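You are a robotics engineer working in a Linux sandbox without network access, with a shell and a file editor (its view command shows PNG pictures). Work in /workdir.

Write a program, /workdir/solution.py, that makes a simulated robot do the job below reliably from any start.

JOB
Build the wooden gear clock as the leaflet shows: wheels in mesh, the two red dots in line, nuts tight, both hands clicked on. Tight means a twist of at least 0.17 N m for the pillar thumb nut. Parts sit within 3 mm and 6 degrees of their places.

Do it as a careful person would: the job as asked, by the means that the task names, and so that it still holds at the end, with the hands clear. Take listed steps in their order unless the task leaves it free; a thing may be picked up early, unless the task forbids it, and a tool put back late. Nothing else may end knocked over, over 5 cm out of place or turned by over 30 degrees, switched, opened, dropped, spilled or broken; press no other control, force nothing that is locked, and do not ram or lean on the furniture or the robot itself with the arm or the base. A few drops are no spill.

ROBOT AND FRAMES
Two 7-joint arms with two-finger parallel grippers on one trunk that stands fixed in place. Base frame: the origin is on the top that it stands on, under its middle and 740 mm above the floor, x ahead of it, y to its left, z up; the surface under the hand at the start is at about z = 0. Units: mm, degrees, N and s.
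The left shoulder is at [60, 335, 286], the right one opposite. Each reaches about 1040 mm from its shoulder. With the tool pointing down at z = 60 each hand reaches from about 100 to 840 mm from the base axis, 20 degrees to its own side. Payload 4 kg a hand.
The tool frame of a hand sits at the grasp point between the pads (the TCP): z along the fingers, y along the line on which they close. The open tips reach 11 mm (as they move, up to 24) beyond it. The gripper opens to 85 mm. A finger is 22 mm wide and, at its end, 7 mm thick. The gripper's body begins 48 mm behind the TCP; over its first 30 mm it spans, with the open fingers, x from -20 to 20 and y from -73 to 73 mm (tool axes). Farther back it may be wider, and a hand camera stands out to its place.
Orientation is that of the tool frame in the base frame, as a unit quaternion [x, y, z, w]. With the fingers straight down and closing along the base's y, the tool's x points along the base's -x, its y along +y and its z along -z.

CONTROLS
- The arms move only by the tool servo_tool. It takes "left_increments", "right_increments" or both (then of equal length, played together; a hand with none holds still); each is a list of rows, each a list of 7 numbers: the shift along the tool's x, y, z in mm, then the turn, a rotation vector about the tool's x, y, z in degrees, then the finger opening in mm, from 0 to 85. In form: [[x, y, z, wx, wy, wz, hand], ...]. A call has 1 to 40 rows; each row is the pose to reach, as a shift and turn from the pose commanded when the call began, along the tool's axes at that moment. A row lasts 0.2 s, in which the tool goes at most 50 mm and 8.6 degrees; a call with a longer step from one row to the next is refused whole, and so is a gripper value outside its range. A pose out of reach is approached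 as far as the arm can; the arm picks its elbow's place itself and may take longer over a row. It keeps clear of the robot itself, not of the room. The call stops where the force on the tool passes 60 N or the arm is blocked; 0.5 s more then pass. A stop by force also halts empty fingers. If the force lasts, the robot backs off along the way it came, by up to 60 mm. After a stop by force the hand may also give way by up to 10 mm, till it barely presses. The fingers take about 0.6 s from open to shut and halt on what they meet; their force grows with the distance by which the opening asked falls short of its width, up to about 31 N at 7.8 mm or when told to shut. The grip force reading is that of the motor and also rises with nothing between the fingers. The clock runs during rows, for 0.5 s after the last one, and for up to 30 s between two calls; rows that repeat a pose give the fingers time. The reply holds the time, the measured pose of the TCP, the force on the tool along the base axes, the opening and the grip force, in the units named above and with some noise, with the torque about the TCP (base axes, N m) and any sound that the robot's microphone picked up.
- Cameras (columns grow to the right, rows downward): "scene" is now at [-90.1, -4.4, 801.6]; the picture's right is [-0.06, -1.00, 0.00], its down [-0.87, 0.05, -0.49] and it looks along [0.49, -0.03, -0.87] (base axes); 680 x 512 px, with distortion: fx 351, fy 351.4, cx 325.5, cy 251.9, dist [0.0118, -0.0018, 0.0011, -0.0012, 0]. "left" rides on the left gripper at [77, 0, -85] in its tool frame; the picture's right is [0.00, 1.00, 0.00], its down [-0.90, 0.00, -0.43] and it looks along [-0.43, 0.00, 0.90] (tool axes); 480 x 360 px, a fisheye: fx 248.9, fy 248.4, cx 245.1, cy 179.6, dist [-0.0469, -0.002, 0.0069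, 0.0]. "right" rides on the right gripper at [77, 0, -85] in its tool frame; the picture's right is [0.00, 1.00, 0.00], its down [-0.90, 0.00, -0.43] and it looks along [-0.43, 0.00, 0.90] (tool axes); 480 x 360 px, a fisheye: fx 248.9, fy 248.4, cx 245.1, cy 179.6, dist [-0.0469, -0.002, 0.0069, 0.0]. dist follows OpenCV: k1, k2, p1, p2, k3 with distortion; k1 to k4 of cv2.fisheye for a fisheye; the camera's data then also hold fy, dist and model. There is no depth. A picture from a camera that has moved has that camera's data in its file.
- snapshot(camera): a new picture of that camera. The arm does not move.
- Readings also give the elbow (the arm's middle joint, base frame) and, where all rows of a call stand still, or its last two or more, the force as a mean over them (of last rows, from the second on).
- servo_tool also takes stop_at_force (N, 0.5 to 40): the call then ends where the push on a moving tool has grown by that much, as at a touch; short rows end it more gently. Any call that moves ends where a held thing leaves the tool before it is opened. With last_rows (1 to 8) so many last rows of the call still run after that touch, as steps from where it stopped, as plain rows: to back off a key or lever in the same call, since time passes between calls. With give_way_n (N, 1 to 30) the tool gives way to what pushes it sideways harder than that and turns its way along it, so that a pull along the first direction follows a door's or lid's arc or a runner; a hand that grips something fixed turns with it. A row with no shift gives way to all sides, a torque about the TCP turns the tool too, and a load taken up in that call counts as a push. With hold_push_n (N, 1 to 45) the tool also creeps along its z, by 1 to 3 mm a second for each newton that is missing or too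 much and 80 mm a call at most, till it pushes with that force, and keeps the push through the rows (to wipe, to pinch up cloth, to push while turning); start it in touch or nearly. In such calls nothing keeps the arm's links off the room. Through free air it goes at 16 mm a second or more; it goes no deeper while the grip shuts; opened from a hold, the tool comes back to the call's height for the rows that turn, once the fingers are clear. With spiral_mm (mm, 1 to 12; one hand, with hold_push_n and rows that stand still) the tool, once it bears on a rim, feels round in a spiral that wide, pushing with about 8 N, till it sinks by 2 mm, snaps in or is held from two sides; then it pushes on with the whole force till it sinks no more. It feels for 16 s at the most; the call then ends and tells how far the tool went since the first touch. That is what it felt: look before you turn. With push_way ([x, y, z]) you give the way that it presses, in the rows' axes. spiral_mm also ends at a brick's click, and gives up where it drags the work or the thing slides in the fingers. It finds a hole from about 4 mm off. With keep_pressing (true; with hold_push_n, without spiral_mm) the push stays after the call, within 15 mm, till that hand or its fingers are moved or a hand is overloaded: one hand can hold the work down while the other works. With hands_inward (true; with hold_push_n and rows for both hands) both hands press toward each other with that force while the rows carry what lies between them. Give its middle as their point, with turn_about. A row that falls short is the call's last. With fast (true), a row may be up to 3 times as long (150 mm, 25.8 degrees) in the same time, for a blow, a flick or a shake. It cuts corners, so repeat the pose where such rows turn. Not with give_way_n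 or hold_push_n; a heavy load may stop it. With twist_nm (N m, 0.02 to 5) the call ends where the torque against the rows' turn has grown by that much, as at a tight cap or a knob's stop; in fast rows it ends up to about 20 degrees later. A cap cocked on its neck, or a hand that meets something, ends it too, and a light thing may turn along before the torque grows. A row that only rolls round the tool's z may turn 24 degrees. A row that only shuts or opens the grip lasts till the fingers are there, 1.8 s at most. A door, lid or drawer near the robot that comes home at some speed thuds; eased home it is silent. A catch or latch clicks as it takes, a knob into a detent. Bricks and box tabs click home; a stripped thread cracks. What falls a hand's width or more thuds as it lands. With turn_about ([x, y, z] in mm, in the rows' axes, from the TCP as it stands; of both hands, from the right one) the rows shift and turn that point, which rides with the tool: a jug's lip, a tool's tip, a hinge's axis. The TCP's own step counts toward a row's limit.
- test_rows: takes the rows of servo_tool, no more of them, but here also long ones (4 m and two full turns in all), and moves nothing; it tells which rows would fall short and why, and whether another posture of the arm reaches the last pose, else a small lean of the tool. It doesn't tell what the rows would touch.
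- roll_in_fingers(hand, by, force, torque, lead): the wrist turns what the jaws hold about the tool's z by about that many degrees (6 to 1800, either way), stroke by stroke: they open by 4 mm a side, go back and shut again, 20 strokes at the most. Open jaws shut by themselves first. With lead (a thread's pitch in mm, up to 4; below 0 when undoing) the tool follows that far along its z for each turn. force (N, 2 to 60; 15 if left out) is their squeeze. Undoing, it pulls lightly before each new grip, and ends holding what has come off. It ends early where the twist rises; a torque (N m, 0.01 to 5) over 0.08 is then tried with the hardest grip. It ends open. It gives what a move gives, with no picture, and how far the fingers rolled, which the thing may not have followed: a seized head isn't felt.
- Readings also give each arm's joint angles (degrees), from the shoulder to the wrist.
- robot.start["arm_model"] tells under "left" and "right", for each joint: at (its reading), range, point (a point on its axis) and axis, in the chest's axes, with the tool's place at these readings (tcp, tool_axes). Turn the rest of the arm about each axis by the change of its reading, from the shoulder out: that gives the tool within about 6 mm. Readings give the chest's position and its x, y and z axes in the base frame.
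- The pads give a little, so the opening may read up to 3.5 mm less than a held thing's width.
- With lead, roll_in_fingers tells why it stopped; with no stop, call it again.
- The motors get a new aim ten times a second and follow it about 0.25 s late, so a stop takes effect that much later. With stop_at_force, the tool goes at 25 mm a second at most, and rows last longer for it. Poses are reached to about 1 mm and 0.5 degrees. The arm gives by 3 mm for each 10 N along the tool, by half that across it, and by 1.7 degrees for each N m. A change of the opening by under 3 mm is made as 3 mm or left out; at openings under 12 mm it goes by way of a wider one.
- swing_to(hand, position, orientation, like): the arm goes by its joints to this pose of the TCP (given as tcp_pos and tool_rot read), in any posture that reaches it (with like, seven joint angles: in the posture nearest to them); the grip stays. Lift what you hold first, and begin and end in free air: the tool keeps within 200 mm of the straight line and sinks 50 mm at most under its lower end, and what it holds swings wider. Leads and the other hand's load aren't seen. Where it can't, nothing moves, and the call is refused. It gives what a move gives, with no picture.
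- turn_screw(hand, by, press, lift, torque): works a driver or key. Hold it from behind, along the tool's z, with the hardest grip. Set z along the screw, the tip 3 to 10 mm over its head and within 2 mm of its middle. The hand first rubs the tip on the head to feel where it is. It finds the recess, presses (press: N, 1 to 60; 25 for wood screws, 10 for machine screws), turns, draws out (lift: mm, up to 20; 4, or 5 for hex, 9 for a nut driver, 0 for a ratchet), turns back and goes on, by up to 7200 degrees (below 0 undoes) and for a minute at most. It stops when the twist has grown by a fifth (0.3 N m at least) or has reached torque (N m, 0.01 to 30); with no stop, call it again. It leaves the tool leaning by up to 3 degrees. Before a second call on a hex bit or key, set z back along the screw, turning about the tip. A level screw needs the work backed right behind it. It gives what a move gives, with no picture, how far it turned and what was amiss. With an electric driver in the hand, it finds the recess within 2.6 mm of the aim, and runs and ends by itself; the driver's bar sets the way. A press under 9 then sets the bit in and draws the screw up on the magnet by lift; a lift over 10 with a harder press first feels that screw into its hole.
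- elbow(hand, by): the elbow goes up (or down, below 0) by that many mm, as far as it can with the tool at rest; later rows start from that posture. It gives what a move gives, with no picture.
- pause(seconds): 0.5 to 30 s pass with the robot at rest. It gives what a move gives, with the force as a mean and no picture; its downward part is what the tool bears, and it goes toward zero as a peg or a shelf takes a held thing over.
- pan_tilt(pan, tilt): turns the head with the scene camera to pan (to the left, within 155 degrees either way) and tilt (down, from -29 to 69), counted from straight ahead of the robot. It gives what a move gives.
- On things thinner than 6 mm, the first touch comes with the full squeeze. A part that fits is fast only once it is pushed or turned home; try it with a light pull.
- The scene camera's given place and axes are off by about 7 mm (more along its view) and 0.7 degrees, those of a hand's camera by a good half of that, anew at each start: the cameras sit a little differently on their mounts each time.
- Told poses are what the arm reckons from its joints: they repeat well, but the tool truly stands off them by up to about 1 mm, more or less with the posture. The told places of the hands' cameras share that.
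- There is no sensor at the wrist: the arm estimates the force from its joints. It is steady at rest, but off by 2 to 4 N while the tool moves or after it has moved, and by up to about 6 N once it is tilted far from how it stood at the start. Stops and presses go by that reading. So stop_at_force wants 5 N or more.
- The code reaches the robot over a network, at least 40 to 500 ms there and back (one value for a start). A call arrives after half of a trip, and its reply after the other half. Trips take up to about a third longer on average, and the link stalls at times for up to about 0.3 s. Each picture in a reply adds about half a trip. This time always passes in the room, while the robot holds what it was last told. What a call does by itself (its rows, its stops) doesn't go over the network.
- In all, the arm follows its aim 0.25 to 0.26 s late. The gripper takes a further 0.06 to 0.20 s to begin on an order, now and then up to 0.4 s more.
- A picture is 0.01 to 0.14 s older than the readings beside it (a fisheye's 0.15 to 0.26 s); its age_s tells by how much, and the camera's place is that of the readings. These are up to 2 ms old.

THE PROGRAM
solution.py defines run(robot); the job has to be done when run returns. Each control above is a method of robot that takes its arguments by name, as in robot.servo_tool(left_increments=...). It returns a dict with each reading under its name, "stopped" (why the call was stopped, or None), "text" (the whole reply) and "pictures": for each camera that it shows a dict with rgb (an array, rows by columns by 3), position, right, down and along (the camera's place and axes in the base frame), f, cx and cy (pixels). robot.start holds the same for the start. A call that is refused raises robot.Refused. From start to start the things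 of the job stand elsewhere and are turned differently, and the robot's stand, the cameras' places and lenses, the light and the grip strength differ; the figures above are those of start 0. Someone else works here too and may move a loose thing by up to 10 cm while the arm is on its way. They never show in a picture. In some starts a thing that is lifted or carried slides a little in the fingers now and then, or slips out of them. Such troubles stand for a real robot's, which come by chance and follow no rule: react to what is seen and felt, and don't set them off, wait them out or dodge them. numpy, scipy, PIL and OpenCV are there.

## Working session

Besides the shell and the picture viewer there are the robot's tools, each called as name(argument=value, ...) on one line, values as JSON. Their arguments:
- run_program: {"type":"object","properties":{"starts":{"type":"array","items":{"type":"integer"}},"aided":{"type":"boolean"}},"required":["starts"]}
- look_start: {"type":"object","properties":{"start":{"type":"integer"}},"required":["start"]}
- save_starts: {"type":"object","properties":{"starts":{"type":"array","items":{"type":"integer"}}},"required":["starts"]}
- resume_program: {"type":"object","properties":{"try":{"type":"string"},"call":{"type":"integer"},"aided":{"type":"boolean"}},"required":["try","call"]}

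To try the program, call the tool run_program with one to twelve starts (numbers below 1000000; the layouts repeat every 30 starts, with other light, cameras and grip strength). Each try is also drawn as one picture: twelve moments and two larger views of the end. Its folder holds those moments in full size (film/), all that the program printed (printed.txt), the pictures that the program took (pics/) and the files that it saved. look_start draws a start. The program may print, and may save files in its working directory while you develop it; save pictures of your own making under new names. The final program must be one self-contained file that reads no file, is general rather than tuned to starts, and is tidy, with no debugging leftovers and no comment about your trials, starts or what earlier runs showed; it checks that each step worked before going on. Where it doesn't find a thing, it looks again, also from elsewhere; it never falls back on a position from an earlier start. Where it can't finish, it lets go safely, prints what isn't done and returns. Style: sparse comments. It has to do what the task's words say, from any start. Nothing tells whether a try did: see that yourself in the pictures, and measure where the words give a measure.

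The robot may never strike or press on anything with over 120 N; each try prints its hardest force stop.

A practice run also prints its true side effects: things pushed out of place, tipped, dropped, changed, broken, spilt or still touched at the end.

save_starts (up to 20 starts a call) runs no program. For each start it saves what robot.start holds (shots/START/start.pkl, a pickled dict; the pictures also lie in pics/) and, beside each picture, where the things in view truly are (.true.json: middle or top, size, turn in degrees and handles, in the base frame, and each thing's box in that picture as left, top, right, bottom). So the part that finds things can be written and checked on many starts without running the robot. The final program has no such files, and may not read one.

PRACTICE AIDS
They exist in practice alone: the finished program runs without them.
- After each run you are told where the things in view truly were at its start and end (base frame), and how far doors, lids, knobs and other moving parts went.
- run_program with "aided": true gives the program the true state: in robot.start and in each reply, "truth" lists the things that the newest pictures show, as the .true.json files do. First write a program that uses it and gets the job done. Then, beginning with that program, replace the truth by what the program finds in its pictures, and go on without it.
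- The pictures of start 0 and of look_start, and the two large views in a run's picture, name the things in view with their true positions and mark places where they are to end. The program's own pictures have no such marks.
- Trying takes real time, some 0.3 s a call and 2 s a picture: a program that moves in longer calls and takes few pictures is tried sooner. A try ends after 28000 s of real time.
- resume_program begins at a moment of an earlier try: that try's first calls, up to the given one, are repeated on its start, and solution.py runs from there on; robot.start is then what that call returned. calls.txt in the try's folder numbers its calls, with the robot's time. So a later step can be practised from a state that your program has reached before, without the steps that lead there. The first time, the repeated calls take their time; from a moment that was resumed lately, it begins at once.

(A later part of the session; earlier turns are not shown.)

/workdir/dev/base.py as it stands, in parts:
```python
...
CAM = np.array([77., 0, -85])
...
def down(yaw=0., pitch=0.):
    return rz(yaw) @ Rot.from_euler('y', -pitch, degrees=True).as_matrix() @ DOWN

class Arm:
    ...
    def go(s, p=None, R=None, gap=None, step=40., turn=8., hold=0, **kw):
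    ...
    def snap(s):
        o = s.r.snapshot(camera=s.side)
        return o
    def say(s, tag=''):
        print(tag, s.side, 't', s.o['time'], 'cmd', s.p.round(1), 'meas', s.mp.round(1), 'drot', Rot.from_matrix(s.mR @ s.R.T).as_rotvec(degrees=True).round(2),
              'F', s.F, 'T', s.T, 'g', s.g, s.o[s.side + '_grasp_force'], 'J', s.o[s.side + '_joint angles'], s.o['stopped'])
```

View /workdir/v/a.png

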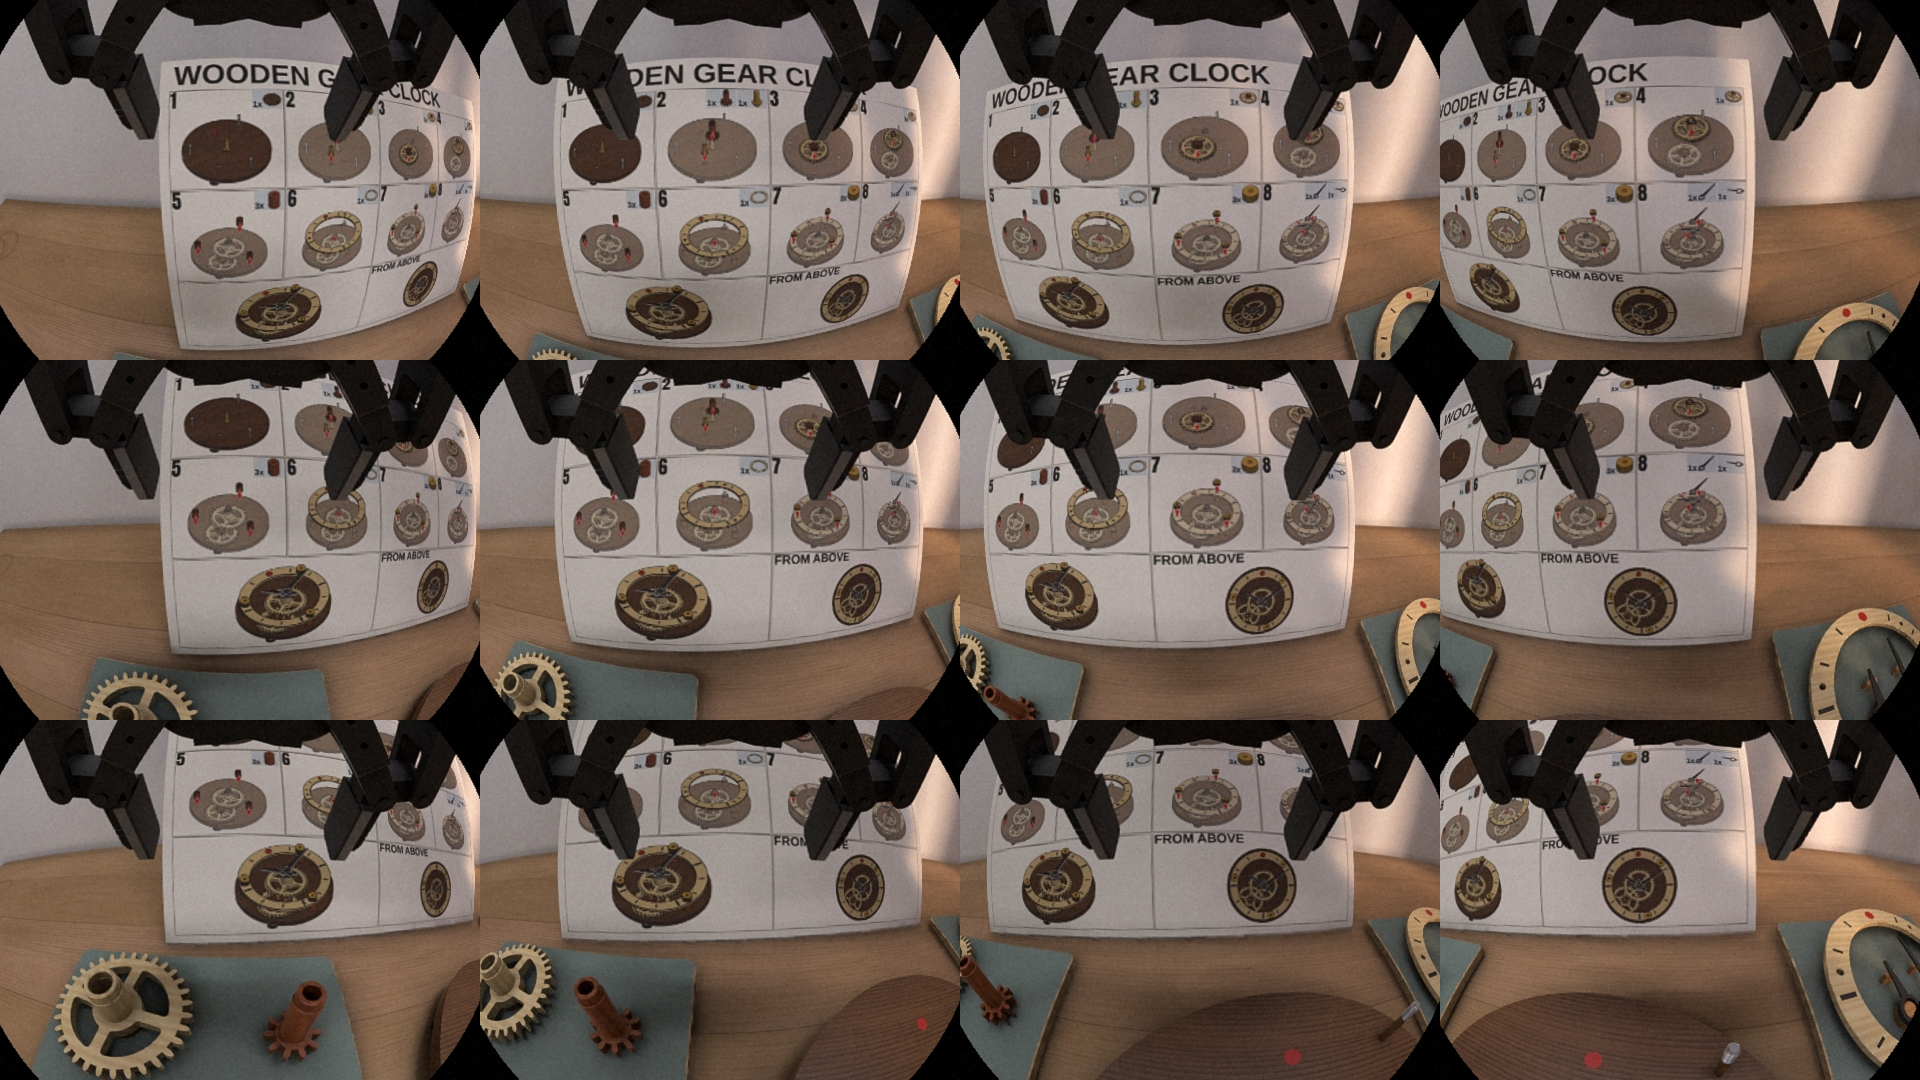

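```bash
cd /workdir/dev && cat > tl.py <<'EOF'
import json, glob, pickle, numpy as np, cv2
def load(f):
    d=json.load(open(f[:-4]+'.json'))
    for k in ('position','right','down','along','dist'): d[k]=np.array(d[k],float)
    d['rgb']=cv2.imread(f)[:,:,::-1].copy()
    return d
def axes(c): return np.array([c['right'],c['down'],c['along']])
def proj(c,P):
    q=(np.asarray(P,float)-c['position'])@axes(c).T
    x,y,z=q[...,0],q[...,1],q[...,2]
    k=c['dist']
    if c['model']=='fisheye':
        r=np.hypot(x,y)+1e-9; t=np.arctan2(r,z); t2=t*t
        s=t*(1+t2*(k[0]+t2*(k[1]+t2*(k[2]+t2*k[3]))))/r
        u,v=x*s,y*s
    else:
        x,y=x/z,y/z; r2=x*x+y*y; s=1+r2*(k[0]+r2*(k[1]+r2*k[4]))
        u=x*s+2*k[2]*x*y+k[3]*(r2+2*x*x); v=y*s+k[2]*(r2+2*y*y)+2*k[3]*x*y
    return np.stack([c['f']*u+c['cx'],c['fy']*v+c['cy']],-1)
def ray(c,uv):
    K=np.array([[c['f'],0,c['cx']],[0,c['fy'],c['cy']],[0,0,1]])
    p=np.array(uv,float).reshape(-1,1,2)
    n=(cv2.fisheye.undistortPoints(p,K,c['dist']) if c['model']=='fisheye' else cv2.undistortPoints(p,K,c['dist'])).reshape(-1,2)
    d=np.c_[n,np.ones(len(n))]@axes(c)
    return d/np.linalg.norm(d,axis=1,keepdims=True)
def tri(obs):
    A=np.zeros((3,3));b=np.zeros(3)
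    for c,uv in obs:
        d=ray(c,uv)[0];M=np.eye(3)-np.outer(d,d);A+=M;b+=M@c['position']
    return np.linalg.solve(A,b)
def warp(c,o,ex,ey,w,h,res,interp=cv2.INTER_CUBIC):
    u,v=np.meshgrid(np.arange(int(w*res))/res,np.arange(int(h*res))/res)
    m=proj(c,np.array(o)+u[...,None]*np.array(ex)+v[...,None]*np.array(ey)).astype(np.float32)
    return cv2.remap(c['rgb'],m[...,0],m[...,1],interp)
def top(c,x,y,z,half,res):
    return warp(c,[x+half,y+half,z],[0,-1,0],[-1,0,0],2*half,2*half,res)
def save(f,im): cv2.imwrite(f,np.ascontiguousarray(im[:,:,::-1]))
def grid(ims,n):
    ims=list(ims)
    while len(ims)%n: ims.append(np.zeros_like(ims[0]))
    return np.vstack([np.hstack(ims[i:i+n]) for i in range(0,len(ims),n)])
EOF
python3 -c "
from tl import *
fs=sorted(glob.glob('../runs/005_start0/pics/*_left.png'))[2:]
C=[load(f) for f in fs]
def o(i,x,y): return C[i],(479-(x-480*(i%4)),359-(y-360*(i//4)))
print(tri([o(0,182,349),o(4,171,653),o(8,165,942)]))
print(tri([o(3,1743,335),o(7,1751,638),o(11,1755,932)]))
print(tri([o(3,1749,59),o(2,1332,72)]))
print(tri([o(0,161,62),o(1,560,70)]))
"
```

```text
[487.23459879 331.21260415   7.70084623]
[504.7238785  -89.04328573   2.43112846]
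[ 719.01454587 -103.40166262  257.91007683]
[646.4084478  338.80274264 268.00208994]
```

```bash
cd /workdir/dev && cat > e2.py <<'EOF'
def look(A, target, dist, yaw, pitch, off=0.):
    R = down(yaw, pitch)
    al = R @ np.array([-0.43, 0, 0.9]); al /= np.linalg.norm(al)
    dn = R @ np.array([-0.9, 0, -0.43])
    cam = np.array(target, float) - dist * al + off * dn
    o = A.go(cam - R @ CAM, R, hold=2)
    if o['stopped']: A.say('STOP')
    A.snap()

def run(robot):
    L, R = Arm(robot, 'left'), Arm(robot, 'right')
    L.go([420, 129, 330], down(0, 36))
    def P(y, s):
        x0 = 487 + (331 - y) * 17.5 / 420
        return [x0 + s * 0.5, y, 5 + s * 0.866]
    for s, ys in ((215, (280, 175, 70, -35)), (130, (-35, 70, 175, 280))):
        for y in ys:
            look(L, P(y, s), 150, 2, 34, 12)
    for y in (210, 10):
        look(L, P(y, 48), 145, 2, 15, 15)
    L.go([400, 100, 200], down(0, 0))
    # parts from above and aslant
    for t in ([304, 41, 30], ):
        look(L, t, 230, 0, -25.5, 30)
        look(L, t, 200, 0, 10, 30)
        look(L, t, 200, -60, 10, 30)
    for t in ([392, 240, 50], [404, 349, 40], [282, 352, 30], [280, 245, 30]):
        L.go(L.p + [0, 0, 40])
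        look(L, t, 165, 0, -25.5, 15)
        look(L, t, 165, 0, 20, 15)
    L.go([400, 300, 300], down(0, 0))
    for t, d in (([403, -225, 26], 220), ([396, -225, 26], 150), ([248, -185, 26], 150), ([248, -305, 26], 150)):
        look(R, t, d, 0, -25.5, 20)
        if t[0] > 300:
            look(R, t, d + 10, 0, 20, 15)
        else:
            look(R, t, d + 10, 0, 0, 15)
        R.go(R.p + [0, 0, 40])
EOF
cat base.py e2.py > ../solution.py
```

```text
(no output)
```

run_program(starts=[0])

```text
start 0: the program ran to its end; ended at 81 s after 69 calls; force stops 0; side effects: none; picture: runs/006_start0/film.png
truly, at the start (base frame, mm): walnut back plate middle [304.0, 41.0, 35.0], turned -94.0 degrees; brass arbor pin middle [290.0, 259.0, 30.0], turned 39.0 degrees; cannon pinion middle [392.0, 240.0, 44.0], turned -91.0 degrees; minute wheel middle [282.0, 352.0, 30.0], turned -91.0 degrees; hour wheel middle [404.0, 349.0, 38.0], turned -91.0 degrees; chapter ring middle [403.0, -225.0, 23.0], turned -90.0 degrees; ring pillar middle [221.0, -156.0, 24.0], turned 38.0 degrees; ring pillar middle [248.0, -205.0, 27.0], turned -90.0 degrees; ring pillar middle [248.0, -285.0, 27.0], turned -90.0 degrees; pillar thumb nut middle [265.0, -170.0, 18.0], turned 178.0 degrees; pillar thumb nut middle [248.0, -245.0, 21.0], turned -90.0 degrees; pillar thumb nut middle [237.0, -373.0, 6.0], turned 92.0 degrees; short black pointer middle [388.0, -199.0, 23.0], turned -90.0 degrees; long black pointer middle [404.0, -251.0, 23.0], turned -90.0 degrees; gear clock leaflet middle [593.0, 129.0, 133.0], turned -88.0 degrees; chapter ring board middle [363.0, -225.0, 12.0], turned -90.0 degrees
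truly, at the end (base frame, mm): walnut back plate middle [304.0, 41.0, 35.0], turned -94.0 degrees; brass arbor pin middle [290.0, 259.0, 30.0], turned 39.0 degrees; cannon pinion middle [392.0, 240.0, 44.0], turned -91.0 degrees; minute wheel middle [282.0, 352.0, 30.0], turned -91.0 degrees; hour wheel middle [404.0, 349.0, 38.0], turned -91.0 degrees; chapter ring middle [403.0, -225.0, 23.0], turned -90.0 degrees; ring pillar middle [221.0, -156.0, 24.0], turned 38.0 degrees; ring pillar middle [248.0, -205.0, 27.0], turned -90.0 degrees; ring pillar middle [248.0, -285.0, 27.0], turned -90.0 degrees; pillar thumb nut middle [265.0, -170.0, 18.0], turned 178.0 degrees; pillar thumb nut middle [248.0, -245.0, 21.0], turned -90.0 degrees; pillar thumb nut middle [237.0, -373.0, 6.0], turned 92.0 degrees; short black pointer middle [388.0, -199.0, 23.0], turned -90.0 degrees; long black pointer middle [404.0, -251.0, 23.0], turned -90.0 degrees; chapter ring board middle [363.0, -225.0, 12.0], turned -90.0 degrees; gear clock leaflet middle [593.0, 129.0, 133.0], turned -88.0 degrees
```

```bash
cd /workdir/dev && python3 -c "
from tl import *
fs=sorted(glob.glob('../runs/006_start0/pics/*_left.png'))[1:]
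C=[load(f) for f in fs]
print(len(C))
ims=[cv2.resize(c['rgb'][::-1,::-1][110:330,120:350],None,fx=2,fy=2,interpolation=cv2.INTER_CUBIC) for c in C[:10]]
ims=ims[:4]+ims[4:8][::-1]+ims[8:]
im=grid(ims,4); im=np.clip(255*(im/220.)**0.8,0,255).astype(np.uint8)
save('../v/a.png',im)
save('../v/b.png',grid([c['rgb'][::-1,::-1] for c in C[10:]],4))
fs=sorted(glob.glob('../runs/006_start0/pics/*_right.png'))[1:]
save('../v/c.png',grid([load(f)['rgb'][::-1,::-1] for f in fs],4))
"
```

```text
21
```

View /workdir/v/a.png

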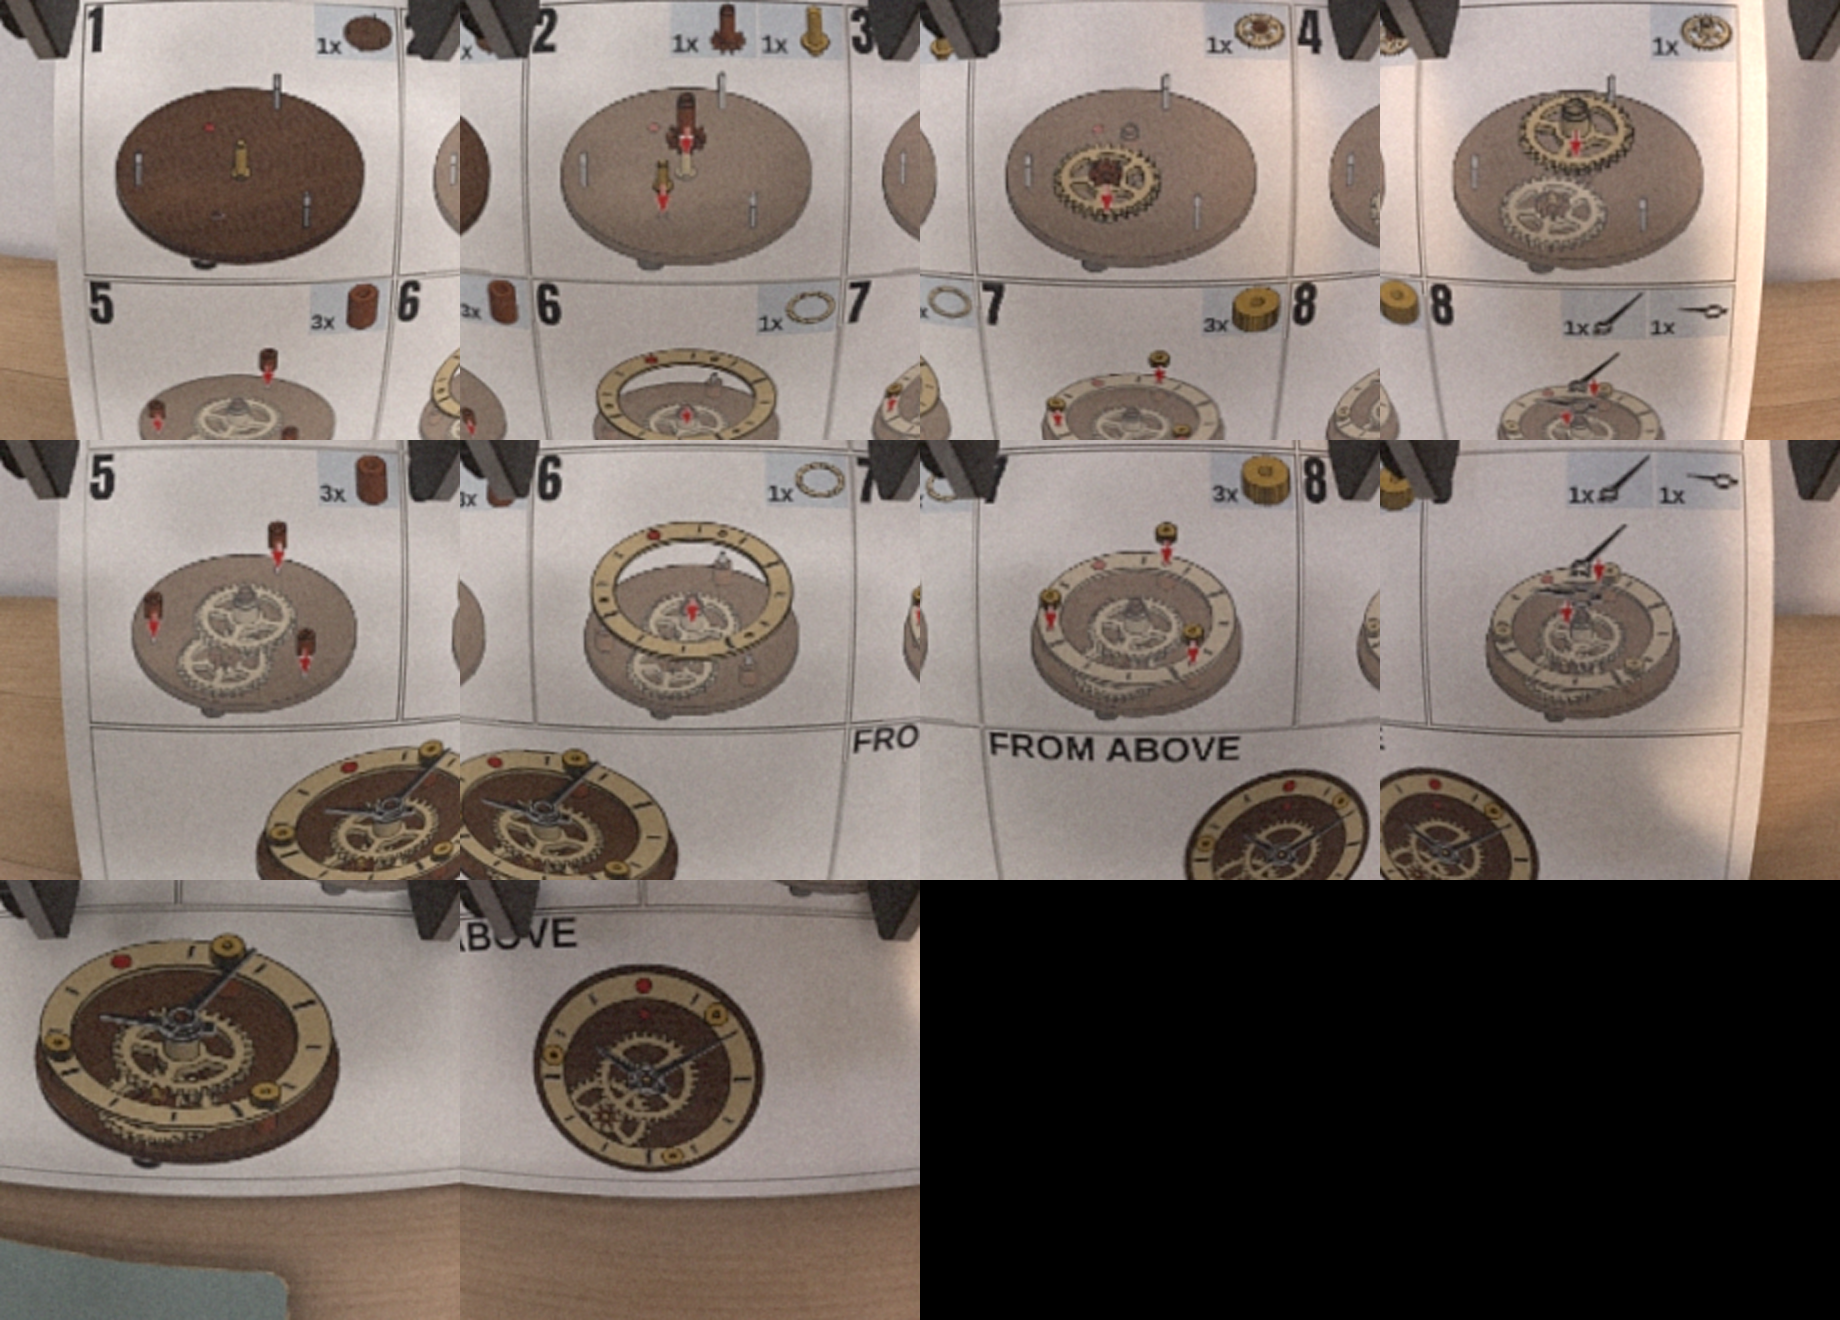

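View /workdir/v/b.png

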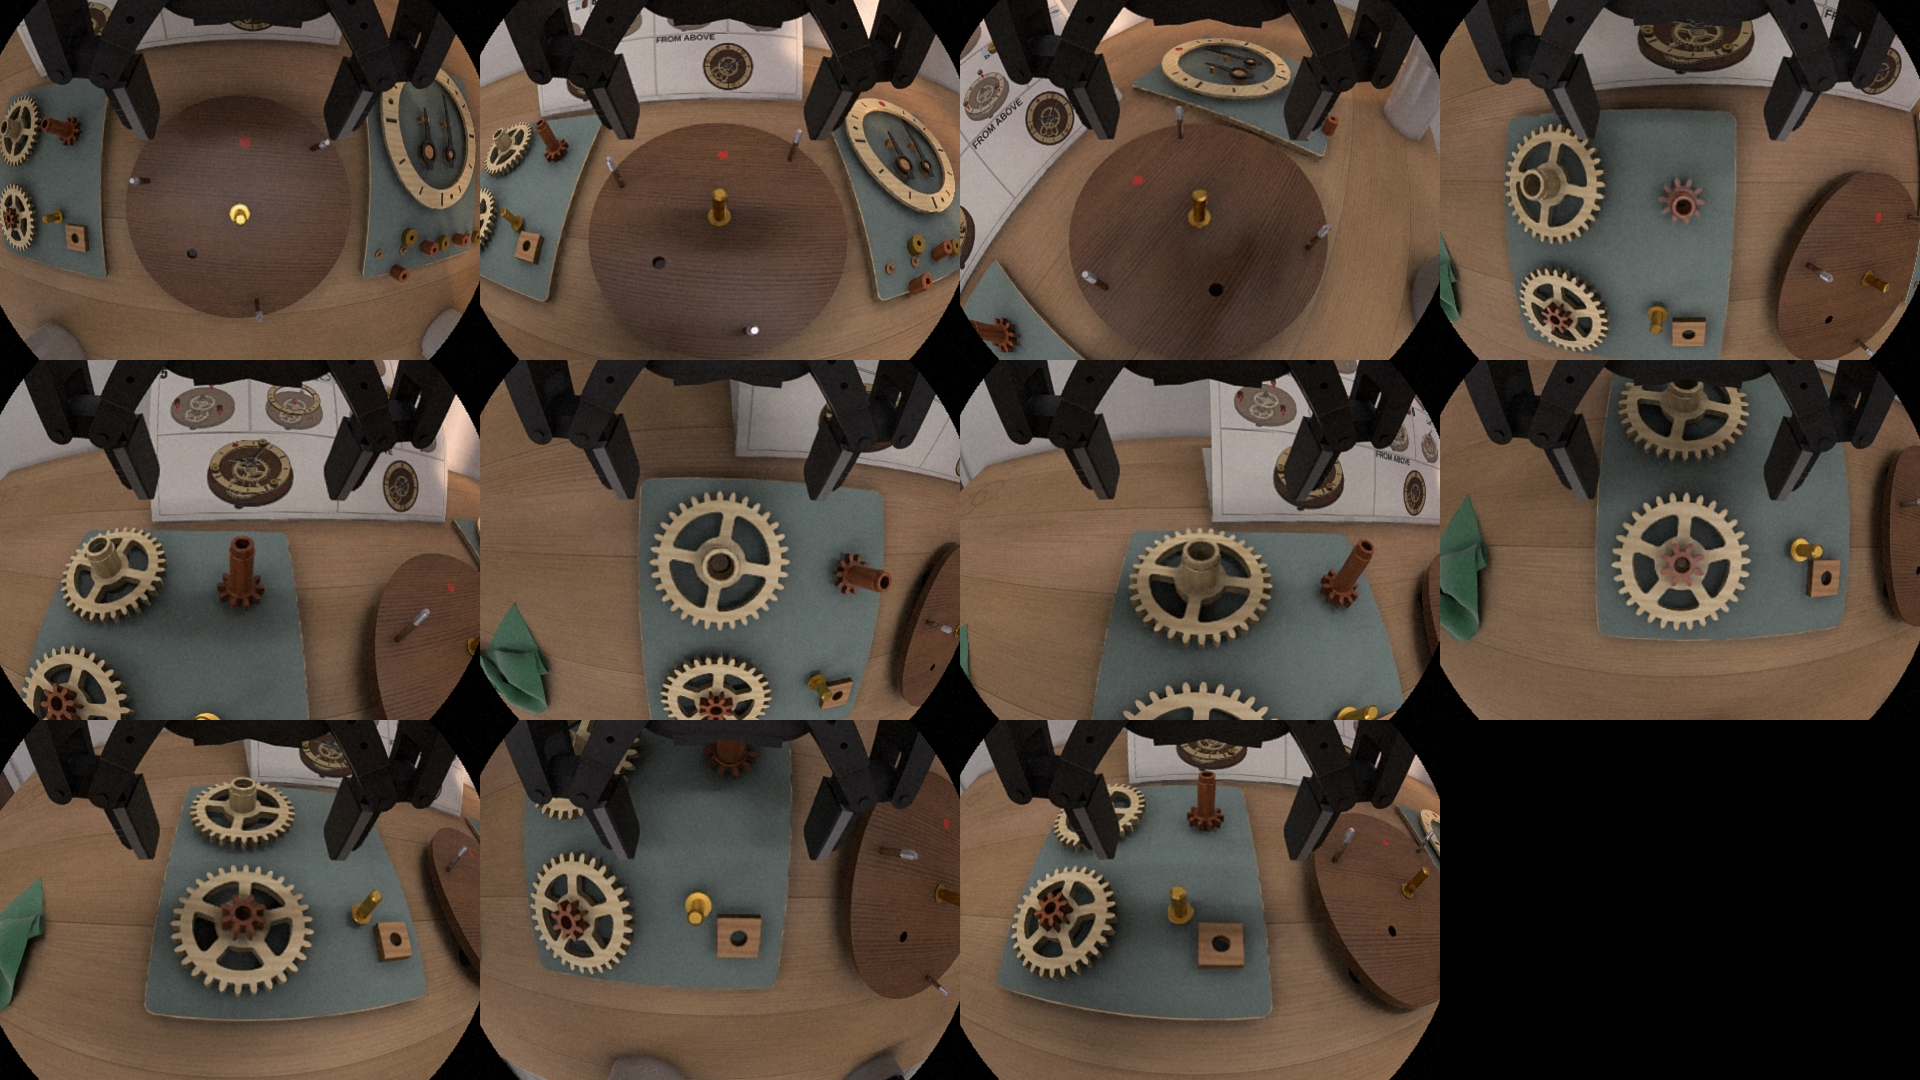

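View /workdir/v/c.png

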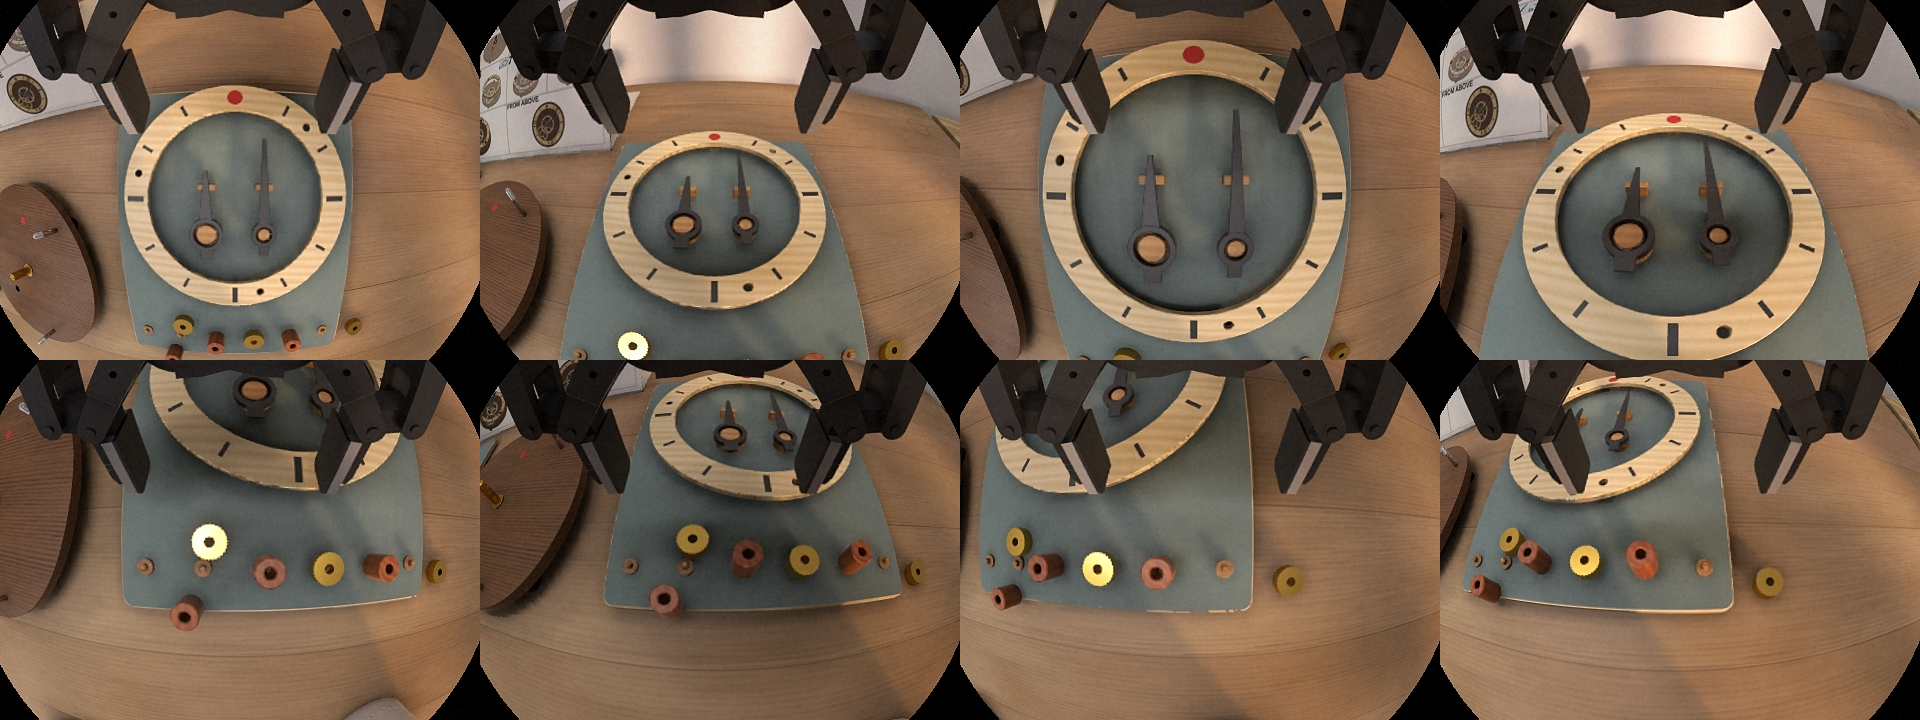

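```bash
cd /workdir/dev && cat > e3.py <<'EOF'
def look(A, target, dist, yaw, pitch, off=0.):
    R = down(yaw, pitch)
    al = R @ np.array([-0.43, 0, 0.9]); al /= np.linalg.norm(al)
    dn = R @ np.array([-0.9, 0, -0.43])
    cam = np.array(target, float) - dist * al + off * dn
    o = A.go(cam - R @ CAM, R, hold=3)
    A.say('%d %d' % (yaw, pitch))
    A.snap()

def run(robot):
    L, R = Arm(robot, 'left'), Arm(robot, 'right')
    R.go([400, -350, 320])
    t = [304, 41, 30]
    for yaw, pitch, d in ((0, 0, 230), (0, -25, 230), (-45, 0, 220), (-90, 0, 220), (-90, -25, 220), (-135, 0, 220), (-180, 0, 220), (-180, -20, 200), (-90, 0, 180), (-90, 30, 190), (-90, 45, 180), (-45, 40, 170), (0, 0, 180), (45, 0, 200), (90, 0, 200)):
        look(L, t, d, yaw, pitch, 30)
    L.go([350, 100, 250], down(0))
    for t, yaw in (([392, 240, 45], -20), ([404, 349, 35], -20), ([282, 352, 30], -90), ([290, 259, 30], -60)):
        L.go([t[0], t[1], 200], down(yaw))
        look(L, t, 140, yaw, 0, 5)
        look(L, t, 140, yaw, 25, 5)
        look(L, t, 150, yaw, 42, 15)
        L.go(L.p + [0, 0, 80])
    L.go([400, 350, 320], down(0))
    t = [403, -225, 26]
    for yaw, pitch, d in ((0, 0, 230), (0, -25, 230), (45, 0, 220), (90, 0, 220), (90, -25, 220), (135, 0, 220), (180, 0, 220), (90, 30, 190), (90, 45, 170), (0, 0, 180), (-45, 0, 200), (-90, 0, 200)):
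        look(R, t, d, yaw, pitch, 30)
    R.go([350, -200, 250], down(0))
    for t, yaw in (([380, -225, 24], 90), ([248, -225, 24], 120), ([248, -325, 24], 150)):
        R.go([t[0], t[1], 200], down(yaw))
        look(R, t, 135, yaw, 0, 5)
        look(R, t, 135, yaw, 25, 5)
        look(R, t, 150, yaw, 42, 15)
        R.go(R.p + [0, 0, 80])
EOF
cat base.py e3.py > ../solution.py
```

```text
(no output)
```

run_program(starts=[0])

```text
start 0: the program ran to its end; ended at 144 s after 114 calls; force stops 1, the hardest at 71 N; side effects: none; picture: runs/007_start0/film.png
truly, at the start (base frame, mm): walnut back plate middle [304.0, 41.0, 35.0], turned -94.0 degrees; brass arbor pin middle [290.0, 259.0, 30.0], turned 39.0 degrees; cannon pinion middle [392.0, 240.0, 44.0], turned -91.0 degrees; minute wheel middle [282.0, 352.0, 30.0], turned -91.0 degrees; hour wheel middle [404.0, 349.0, 38.0], turned -91.0 degrees; chapter ring middle [403.0, -225.0, 23.0], turned -90.0 degrees; ring pillar middle [221.0, -156.0, 24.0], turned 38.0 degrees; ring pillar middle [248.0, -205.0, 27.0], turned -90.0 degrees; ring pillar middle [248.0, -285.0, 27.0], turned -90.0 degrees; pillar thumb nut middle [265.0, -170.0, 18.0], turned 178.0 degrees; pillar thumb nut middle [248.0, -245.0, 21.0], turned -90.0 degrees; pillar thumb nut middle [237.0, -373.0, 6.0], turned 92.0 degrees; short black pointer middle [388.0, -199.0, 23.0], turned -90.0 degrees; long black pointer middle [404.0, -251.0, 23.0], turned -90.0 degrees; gear clock leaflet middle [593.0, 129.0, 133.0], turned -88.0 degrees; chapter ring board middle [363.0, -225.0, 12.0], turned -90.0 degrees
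truly, at the end (base frame, mm): walnut back plate middle [304.0, 41.0, 35.0], turned -94.0 degrees; brass arbor pin middle [290.0, 259.0, 30.0], turned 39.0 degrees; cannon pinion middle [392.0, 240.0, 44.0], turned -91.0 degrees; minute wheel middle [282.0, 352.0, 30.0], turned -91.0 degrees; hour wheel middle [404.0, 349.0, 38.0], turned -91.0 degrees; chapter ring middle [404.0, -225.0, 23.0], turned -90.0 degrees; ring pillar middle [221.0, -156.0, 24.0], turned 38.0 degrees; ring pillar middle [248.0, -205.0, 27.0], turned -90.0 degrees; ring pillar middle [248.0, -285.0, 27.0], turned -90.0 degrees; pillar thumb nut middle [265.0, -170.0, 18.0], turned 178.0 degrees; pillar thumb nut middle [248.0, -245.0, 21.0], turned -90.0 degrees; pillar thumb nut middle [237.0, -373.0, 6.0], turned 92.0 degrees; short black pointer middle [388.0, -199.0, 23.0], turned -90.0 degrees; long black pointer middle [404.0, -251.0, 23.0], turned -90.0 degrees; chapter ring board middle [363.0, -225.0, 12.0], turned -90.0 degrees
6 -0.01] g 85.2 0.0 J [-6.2, 50.8, -60.9, 100.0, 48.5, 83.8, 26.9] None
-45 0 right t 109.5 cmd [ 415.6 -237.6  134.4] meas [ 399.6 -199.   138.4] drot [-23.52  -7.63 -79.74] F [-0.4  1.2 -0.5] T [-0.29 -0.05 -0.05] g 85.2 0.1 J [0.7, 43.7, -50.9, 99.6, 40.1, 79.4, -12.9] None
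-90 0 right t 112.2 cmd [ 403.  -242.8  134.4] meas [ 392.7 -188.9  134.6] drot [-23.6   -7.45 -79.84] F [-0.5  2.2  0.3] T [-0.26 -0.18  0.05] g 85.2 0.1 J [8.3, 39.5, -39.1, 100.1, 33.3, 74.2, -53.0] None
90 0 right t 120.6 cmd [ 380.  -201.7   63. ] meas [ 417.6 -188.1   53.7] drot [-23.33  -7.54 -80.1 ] F [-0.1  3.1  0.6] T [-0.59  0.11  0.11] g 85.2 0.1 J [-4.7, 67.3, -69.3, 98.6, 61.9, 89.1, 104.6] None
90 25 right t 122.8 cmd [ 380.  -220.3   69.2] meas [ 400.5 -188.    62.9] drot [-23.55  -7.46 -79.85] F [-0.4  1.1 -2.4] T [-0.16 -0.21 -0.42] g 85.2 0.0 J [-2.2, 58.3, -70.0, 124.4, 80.7, 78.5, 78.7] None
90 42 right t 125.0 cmd [ 380.  -243.8   83.5] meas [ 379.8 -185.1   80.6] drot [-23.61  -7.59 -79.96] F [ 0.5  1.  -0.5] T [-0.15  0.08 -0.32] g 85.2 0.0 J [9.2, 54.3, -66.6, 140.7, 93.3, 82.1, 51.8] None
120 0 right t 130.3 cmd [382.  -35.3  45.5] meas [382.  -35.3  45.5] drot [0. 0. 0.] F [0.8 1.8 2.6] T [-0.18  0.12 -0.06] g 85.2 0.1 J [13.0, 73.2, -72.5, 85.2, 60.4, 91.5, 128.6] stopped in row 5 (right hand): the force on the tool passed its limit at 71 N (the readings are from after the stop); the commanded pose is now the measured one
120 25 right t 134.2 cmd [ 245.7 -221.    69.2] meas [ 251.  -211.1   70.1] drot [-3.08 -0.16 -4.24] F [ 1.1  2.  -0.5] T [-0.34  0.15  0.09] g 85.2 0.0 J [-21.1, 114.7, -140.0, 141.4, 64.9, 117.3, 175.2] None
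120 42 right t 135.3 cmd [ 257.4 -241.3   83.5] meas [ 250.  -210.9   71.3] drot [-17.8   -8.    -4.09] F [ 1.4  2.7 -0.9] T [-0.38  0.17  0.09] g 85.2 0.0 J [-21.2, 114.6, -140.2, 141.5, 64.7, 117.0, 175.2] None
150 0 right t 139.9 cmd [ 227.8 -313.3   63. ] meas [ 217.3 -266.1  120.9] drot [-15.93  -6.57  -5.76] F [-1.   1.3 -0.2] T [-0.25 -0.13 -0.06] g 85.2 0.0 J [2.8, 75.0, -116.3, 144.9, 48.1, 104.6, 170.6] None
150 25 right t 141.2 cmd [ 244.  -322.7   69.2] meas [ 220.9 -268.2  123.1] drot [-26.44 -22.48  -3.87] F [ 0.1  2.9 -0.8] T [-0.68  0.   -0.2 ] g 85.2 0.1 J [-3.3, 80.5, -122.6, 143.1, 47.0, 108.6, 175.4] None
150 42 right t 142.2 cmd [ 264.3 -334.4   83.5] meas [ 221.  -268.1  123.1] drot [-35.51 -36.93  -2.16] F [ 0.1  2.8 -0.8] T [-0.66 -0.01 -0.19] g 85.2 0.1 J [-3.3, 80.4, -122.6, 143.1, 47.0, 108.5, 175.4] None
```

```bash
cd /workdir && cut -c1-260 runs/007_start0/printed.txt | sed 's/F \[.*g 85.2//' | head -42; head -30 runs/007_start0/calls.txt | cut -c1-200
```

```text
0 0 left t 4.1 cmd [308.8  41.  165.4] meas [308.1  41.2 165.3] drot [0. 0. 0.]  0.0 J [25.8, 23.4, -31.2, 110.2, 15.5, 50.5, 115.2] None
0 -25 left t 6.3 cmd [365.6  41.  150.7] meas [365.8  41.6 150.3] drot [0.   0.07 0.  ]  0.0 J [14.1, 44.2, -33.7, 85.0, 6.0, 75.2, 134.0] None
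-45 0 left t 9.2 cmd [310.5  34.5 156.4] meas [310.   34.6 156.9] drot [-0.    0.   -0.03]  0.0 J [18.8, 28.0, -42.9, 109.6, 24.1, 51.7, 151.3] None
-90 0 left t 11.9 cmd [304.   31.8 156.4] meas [303.6  32.2 156. ] drot [-0.08  0.08 -0.  ]  0.0 J [5.8, 41.1, -70.3, 109.7, 44.2, 62.4, 175.4] None
-90 -25 left t 14.2 cmd [304.  -20.7 140.7] meas [303.5 -20.8 140.8] drot [-0.17  0.14  0.11]  0.0 J [33.5, 57.2, -60.9, 81.3, 46.8, 95.6, 171.1] None
-135 0 left t 16.3 cmd [297.5  34.5 156.4] meas [298.3  20.  151.6] drot [ 6.41 -2.57 11.97]  0.1 J [17.6, 83.3, -113.8, 104.9, 74.0, 117.4, 175.5] None
-180 0 left t 17.3 cmd [294.8  41.  156.4] meas [297.   19.9 151.8] drot [ 5.14 -5.14 56.91]  0.0 J [17.7, 83.2, -113.7, 105.0, 73.8, 117.4, 175.3] None
-180 -20 left t 19.4 cmd [250.2  41.  125.7] meas [273.5 -13.5 116.7] drot [ 4.93 -5.28 56.69]  0.0 J [34.4, 75.5, -89.2, 94.5, 71.4, 114.6, 174.2] None
-90 0 left t 23.3 cmd [304.   14.6 120.3] meas [325.4  18.1 116.5] drot [ 4.82 -4.99 56.88]  0.0 J [11.1, 60.2, -80.5, 104.2, 62.2, 81.6, 104.1] None
-90 30 left t 25.8 cmd [304.   71.5 127.1] meas [277.3  48.  124.9] drot [ 5.01 -5.28 56.73]  0.1 J [20.3, 39.5, -73.0, 139.5, 88.2, 62.6, 58.7] None
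-90 45 left t 27.0 cmd [304.   86.2 112.5] meas [273.7  51.8 120.4] drot [13.86 -0.36 56.85]  0.0 J [27.1, 40.4, -69.6, 145.2, 96.0, 66.8, 45.7] None
-45 40 left t 29.7 cmd [283.7  61.3 112. ] meas [282.5  21.9 111.8] drot [13.96 -0.44 57.07]  0.0 J [47.5, 50.5, -54.4, 112.7, 67.2, 86.0, 34.0] None
0 0 left t 32.8 cmd [330.4  41.  120.3] meas [326.4  48.1 121.5] drot [13.89 -0.36 56.99]  0.0 J [13.6, 49.2, -60.9, 99.1, 41.9, 74.1, 34.3] None
45 0 left t 35.5 cmd [316.6  53.6 138.4] meas [310.3  39.3 140. ] drot [13.61 -0.32 57.08]  0.0 J [19.8, 41.2, -50.6, 99.1, 32.0, 70.1, -4.3] None
90 0 left t 38.2 cmd [304.   58.8 138.4] meas [298.9  32.  139.7] drot [13.8  -0.25 56.99]  0.0 J [27.6, 37.0, -39.0, 99.4, 24.1, 66.5, -43.3] None
-20 0 left t 44.8 cmd [411.9 232.8  88.5] meas [207.4 222.3 138.3] drot [14.08 -0.17 56.85]  0.1 J [-14.9, 34.7, -81.4, 134.4, 37.7, 61.7, 49.1] None
-20 25 left t 47.0 cmd [392.7 239.7  93.3] meas [192.1 208.8 142.3] drot [13.55 -0.42 56.93]  0.0 J [29.9, 31.5, -64.1, 135.0, 41.5, 69.8, 19.4] None
-20 42 left t 49.1 cmd [374.3 246.4 104.5] meas [177.8 194.4 152.6] drot [13.65 -0.51 56.89]  0.0 J [56.1, 40.4, -54.2, 130.0, 40.5, 82.6, 3.7] None
-20 0 left t 54.6 cmd [423.9 341.8  78.5] meas [130.2 240.3 263.1] drot [14.93 -7.74 56.01]  0.2 J [54.2, -12.9, -10.3, 128.2, 4.7, 79.2, 78.3] None
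-20 25 left t 56.9 cmd [404.7 348.7  83.3] meas [113.9 227.7 264.1] drot [14.85 -7.54 56.14]  0.0 J [66.8, 3.0, -35.1, 125.5, 14.6, 86.7, 38.7] None
-20 42 left t 58.4 cmd [386.3 355.4  94.5] meas [100.5 215.3 270.2] drot [14.34 -4.17 56.5 ]  0.1 J [78.9, 16.9, -39.4, 121.8, 17.7, 95.2, 19.8] None
-90 0 left t 65.0 cmd [282.  330.9  73.5] meas [ 62.4 123.1 227.3] drot [14.4  -4.4  56.65]  0.0 J [38.6, 7.1, -51.5, 120.1, 2.7, 69.6, 121.2] None
-90 25 left t 67.3 cmd [282.  351.2  78.3] meas [ 46.3 132.2 236.2] drot [14.58 -4.23 56.44]  0.1 J [44.6, -10.0, -62.4, 127.2, 9.0, 62.8, 104.7] None
-90 42 left t 69.4 cmd [282.  370.8  89.5] meas [ 30.6 140.  249.6] drot [14.3  -4.2  56.35]  0.1 J [42.6, -23.2, -76.5, 128.9, 11.5, 62.7, 94.3] None
-60 0 left t 74.9 cmd [300.6 240.7  73.5] meas [147.6  90.6 215.1] drot [14.44 -4.19 56.46]  0.1 J [35.5, 15.2, -43.8, 114.4, 10.7, 69.5, 98.6] None
-60 25 left t 77.1 cmd [290.4 258.3  78.3] meas [128.   90.9 220.9] drot [14.47 -4.28 56.67]  0.1 J [59.3, 13.5, -46.5, 119.8, 28.7, 72.3, 65.5] None
-60 42 left t 78.6 cmd [280.6 275.3  89.5] meas [114.9  89.4 229.5] drot [17.32  0.3  57.14]  0.0 J [73.5, 17.9, -47.0, 120.3, 35.8, 80.3, 48.5] None
0 0 right t 85.0 cmd [ 407.8 -225.   161.4] meas [ 408.1 -224.7  161.8] drot [0. 0. 0.]  0.1 J [-20.2, 27.0, -50.4, 113.1, 26.4, 52.0, 136.1] None
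0 -25 right t 87.3 cmd [ 464.6 -225.   146.7] meas [ 464.8 -224.9  147.3] drot [ 0.22  0.07 -0.05]  0.0 J [-12.5, 50.7, -45.5, 79.7, 22.1, 85.5, 145.9] None
45 0 right t 90.1 cmd [ 409.5 -218.5  152.4] meas [ 409.3 -217.9  152.4] drot [-0.04  0.11  0.03]  0.1 J [-27.6, 37.7, -67.9, 113.1, 41.4, 58.6, 165.0] None
90 0 right t 93.0 cmd [ 403.  -215.8  152.4] meas [ 402.9 -215.7  152.2] drot [ 0.08 -0.24 -0.16]  0.2 J [-24.6, 79.7, -113.6, 114.4, 70.4, 106.4, 175.1] None
90 -25 right t 95.2 cmd [ 403.  -163.3  136.7] meas [ 402.7 -163.1  137.9] drot [-0.   -0.28  0.23]  0.2 J [0.0, 67.4, -86.1, 100.1, 65.2, 107.4, 172.0] None
135 0 right t 96.6 cmd [ 396.5 -218.5  152.4] meas [ 400.4 -175.8  140.3] drot [-17.95  -7.61 -34.06]  0.0 J [-4.4, 77.8, -102.5, 106.0, 71.6, 117.3, 175.6] None
180 0 right t 97.7 cmd [ 393.8 -225.   152.4] meas [ 399.4 -175.3  140.5] drot [-14.73 -14.98 -78.65]  0.0 J [-4.3, 77.7, -102.4, 106.1, 71.4, 117.3, 175.3] None
90 30 right t 101.6 cmd [ 403.  -255.5  123.1] meas [ 371.5 -199.5  116.6] drot [-14.37 -14.92 -78.24]  0.1 J [3.5, 45.5, -71.6, 141.0, 86.0, 76.9, 59.2] None
90 45 right t 102.7 cmd [ 403.  -260.8  105.2] meas [ 370.2 -201.1  111.6] drot [-23.54  -7.39 -79.96]  0.1 J [7.9, 47.6, -69.7, 145.1, 90.6, 80.5, 50.3] None
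0 0 right t 106.8 cmd [ 429.4 -225.   116.3] meas [ 412.  -216.9  123.6] drot [-23.56  -7.52 -79.84]  0.0 J [-6.2, 50.8, -60.9, 100.0, 48.5, 83.8, 26.9] None
-45 0 right t 109.5 cmd [ 415.6 -237.6  134.4] meas [ 399.6 -199.   138.4] drot [-23.52  -7.63 -79.74]  0.1 J [0.7, 43.7, -50.9, 99.6, 40.1, 79.4, -12.9] None
-90 0 right t 112.2 cmd [ 403.  -242.8  134.4] meas [ 392.7 -188.9  134.6] drot [-23.6   -7.45 -79.84]  0.1 J [8.3, 39.5, -39.1, 100.1, 33.3, 74.2, -53.0] None
90 0 right t 120.6 cmd [ 380.  -201.7   63. ] meas [ 417.6 -188.1   53.7] drot [-23.33  -7.54 -80.1 ]  0.1 J [-4.7, 67.3, -69.3, 98.6, 61.9, 89.1, 104.6] None
90 25 right t 122.8 cmd [ 380.  -220.3   69.2] meas [ 400.5 -188.    62.9] drot [-23.55  -7.46 -79.85]  0.0 J [-2.2, 58.3, -70.0, 124.4, 80.7, 78.5, 78.7] None
90 42 right t 125.0 cmd [ 380.  -243.8   83.5] meas [ 379.8 -185.1   80.6] drot [-23.61  -7.59 -79.96]  0.0 J [9.2, 54.3, -66.6, 140.7, 93.3, 82.1, 51.8] None
1 1.6 s servo_tool
2 4.1 s servo_tool
3 4.2 s snapshot
4 6.3 s servo_tool
5 6.5 s snapshot
6 9.2 s servo_tool
7 9.3 s snapshot
8 11.9 s servo_tool
9 12.0 s snapshot
10 14.2 s servo_tool
11 14.3 s snapshot
12 16.3 s servo_tool
13 16.4 s snapshot
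14 17.3 s servo_tool
15 17.5 s snapshot
16 19.4 s servo_tool
17 19.6 s snapshot
18 23.3 s servo_tool
19 23.5 s snapshot
20 25.8 s servo_tool
21 25.9 s snapshot
22 27.0 s servo_tool
23 27.1 s snapshot
24 29.7 s servo_tool
25 29.8 s snapshot
26 32.8 s servo_tool
27 32.9 s snapshot
28 35.5 s servo_tool
29 35.7 s snapshot
30 38.2 s servo_tool
```

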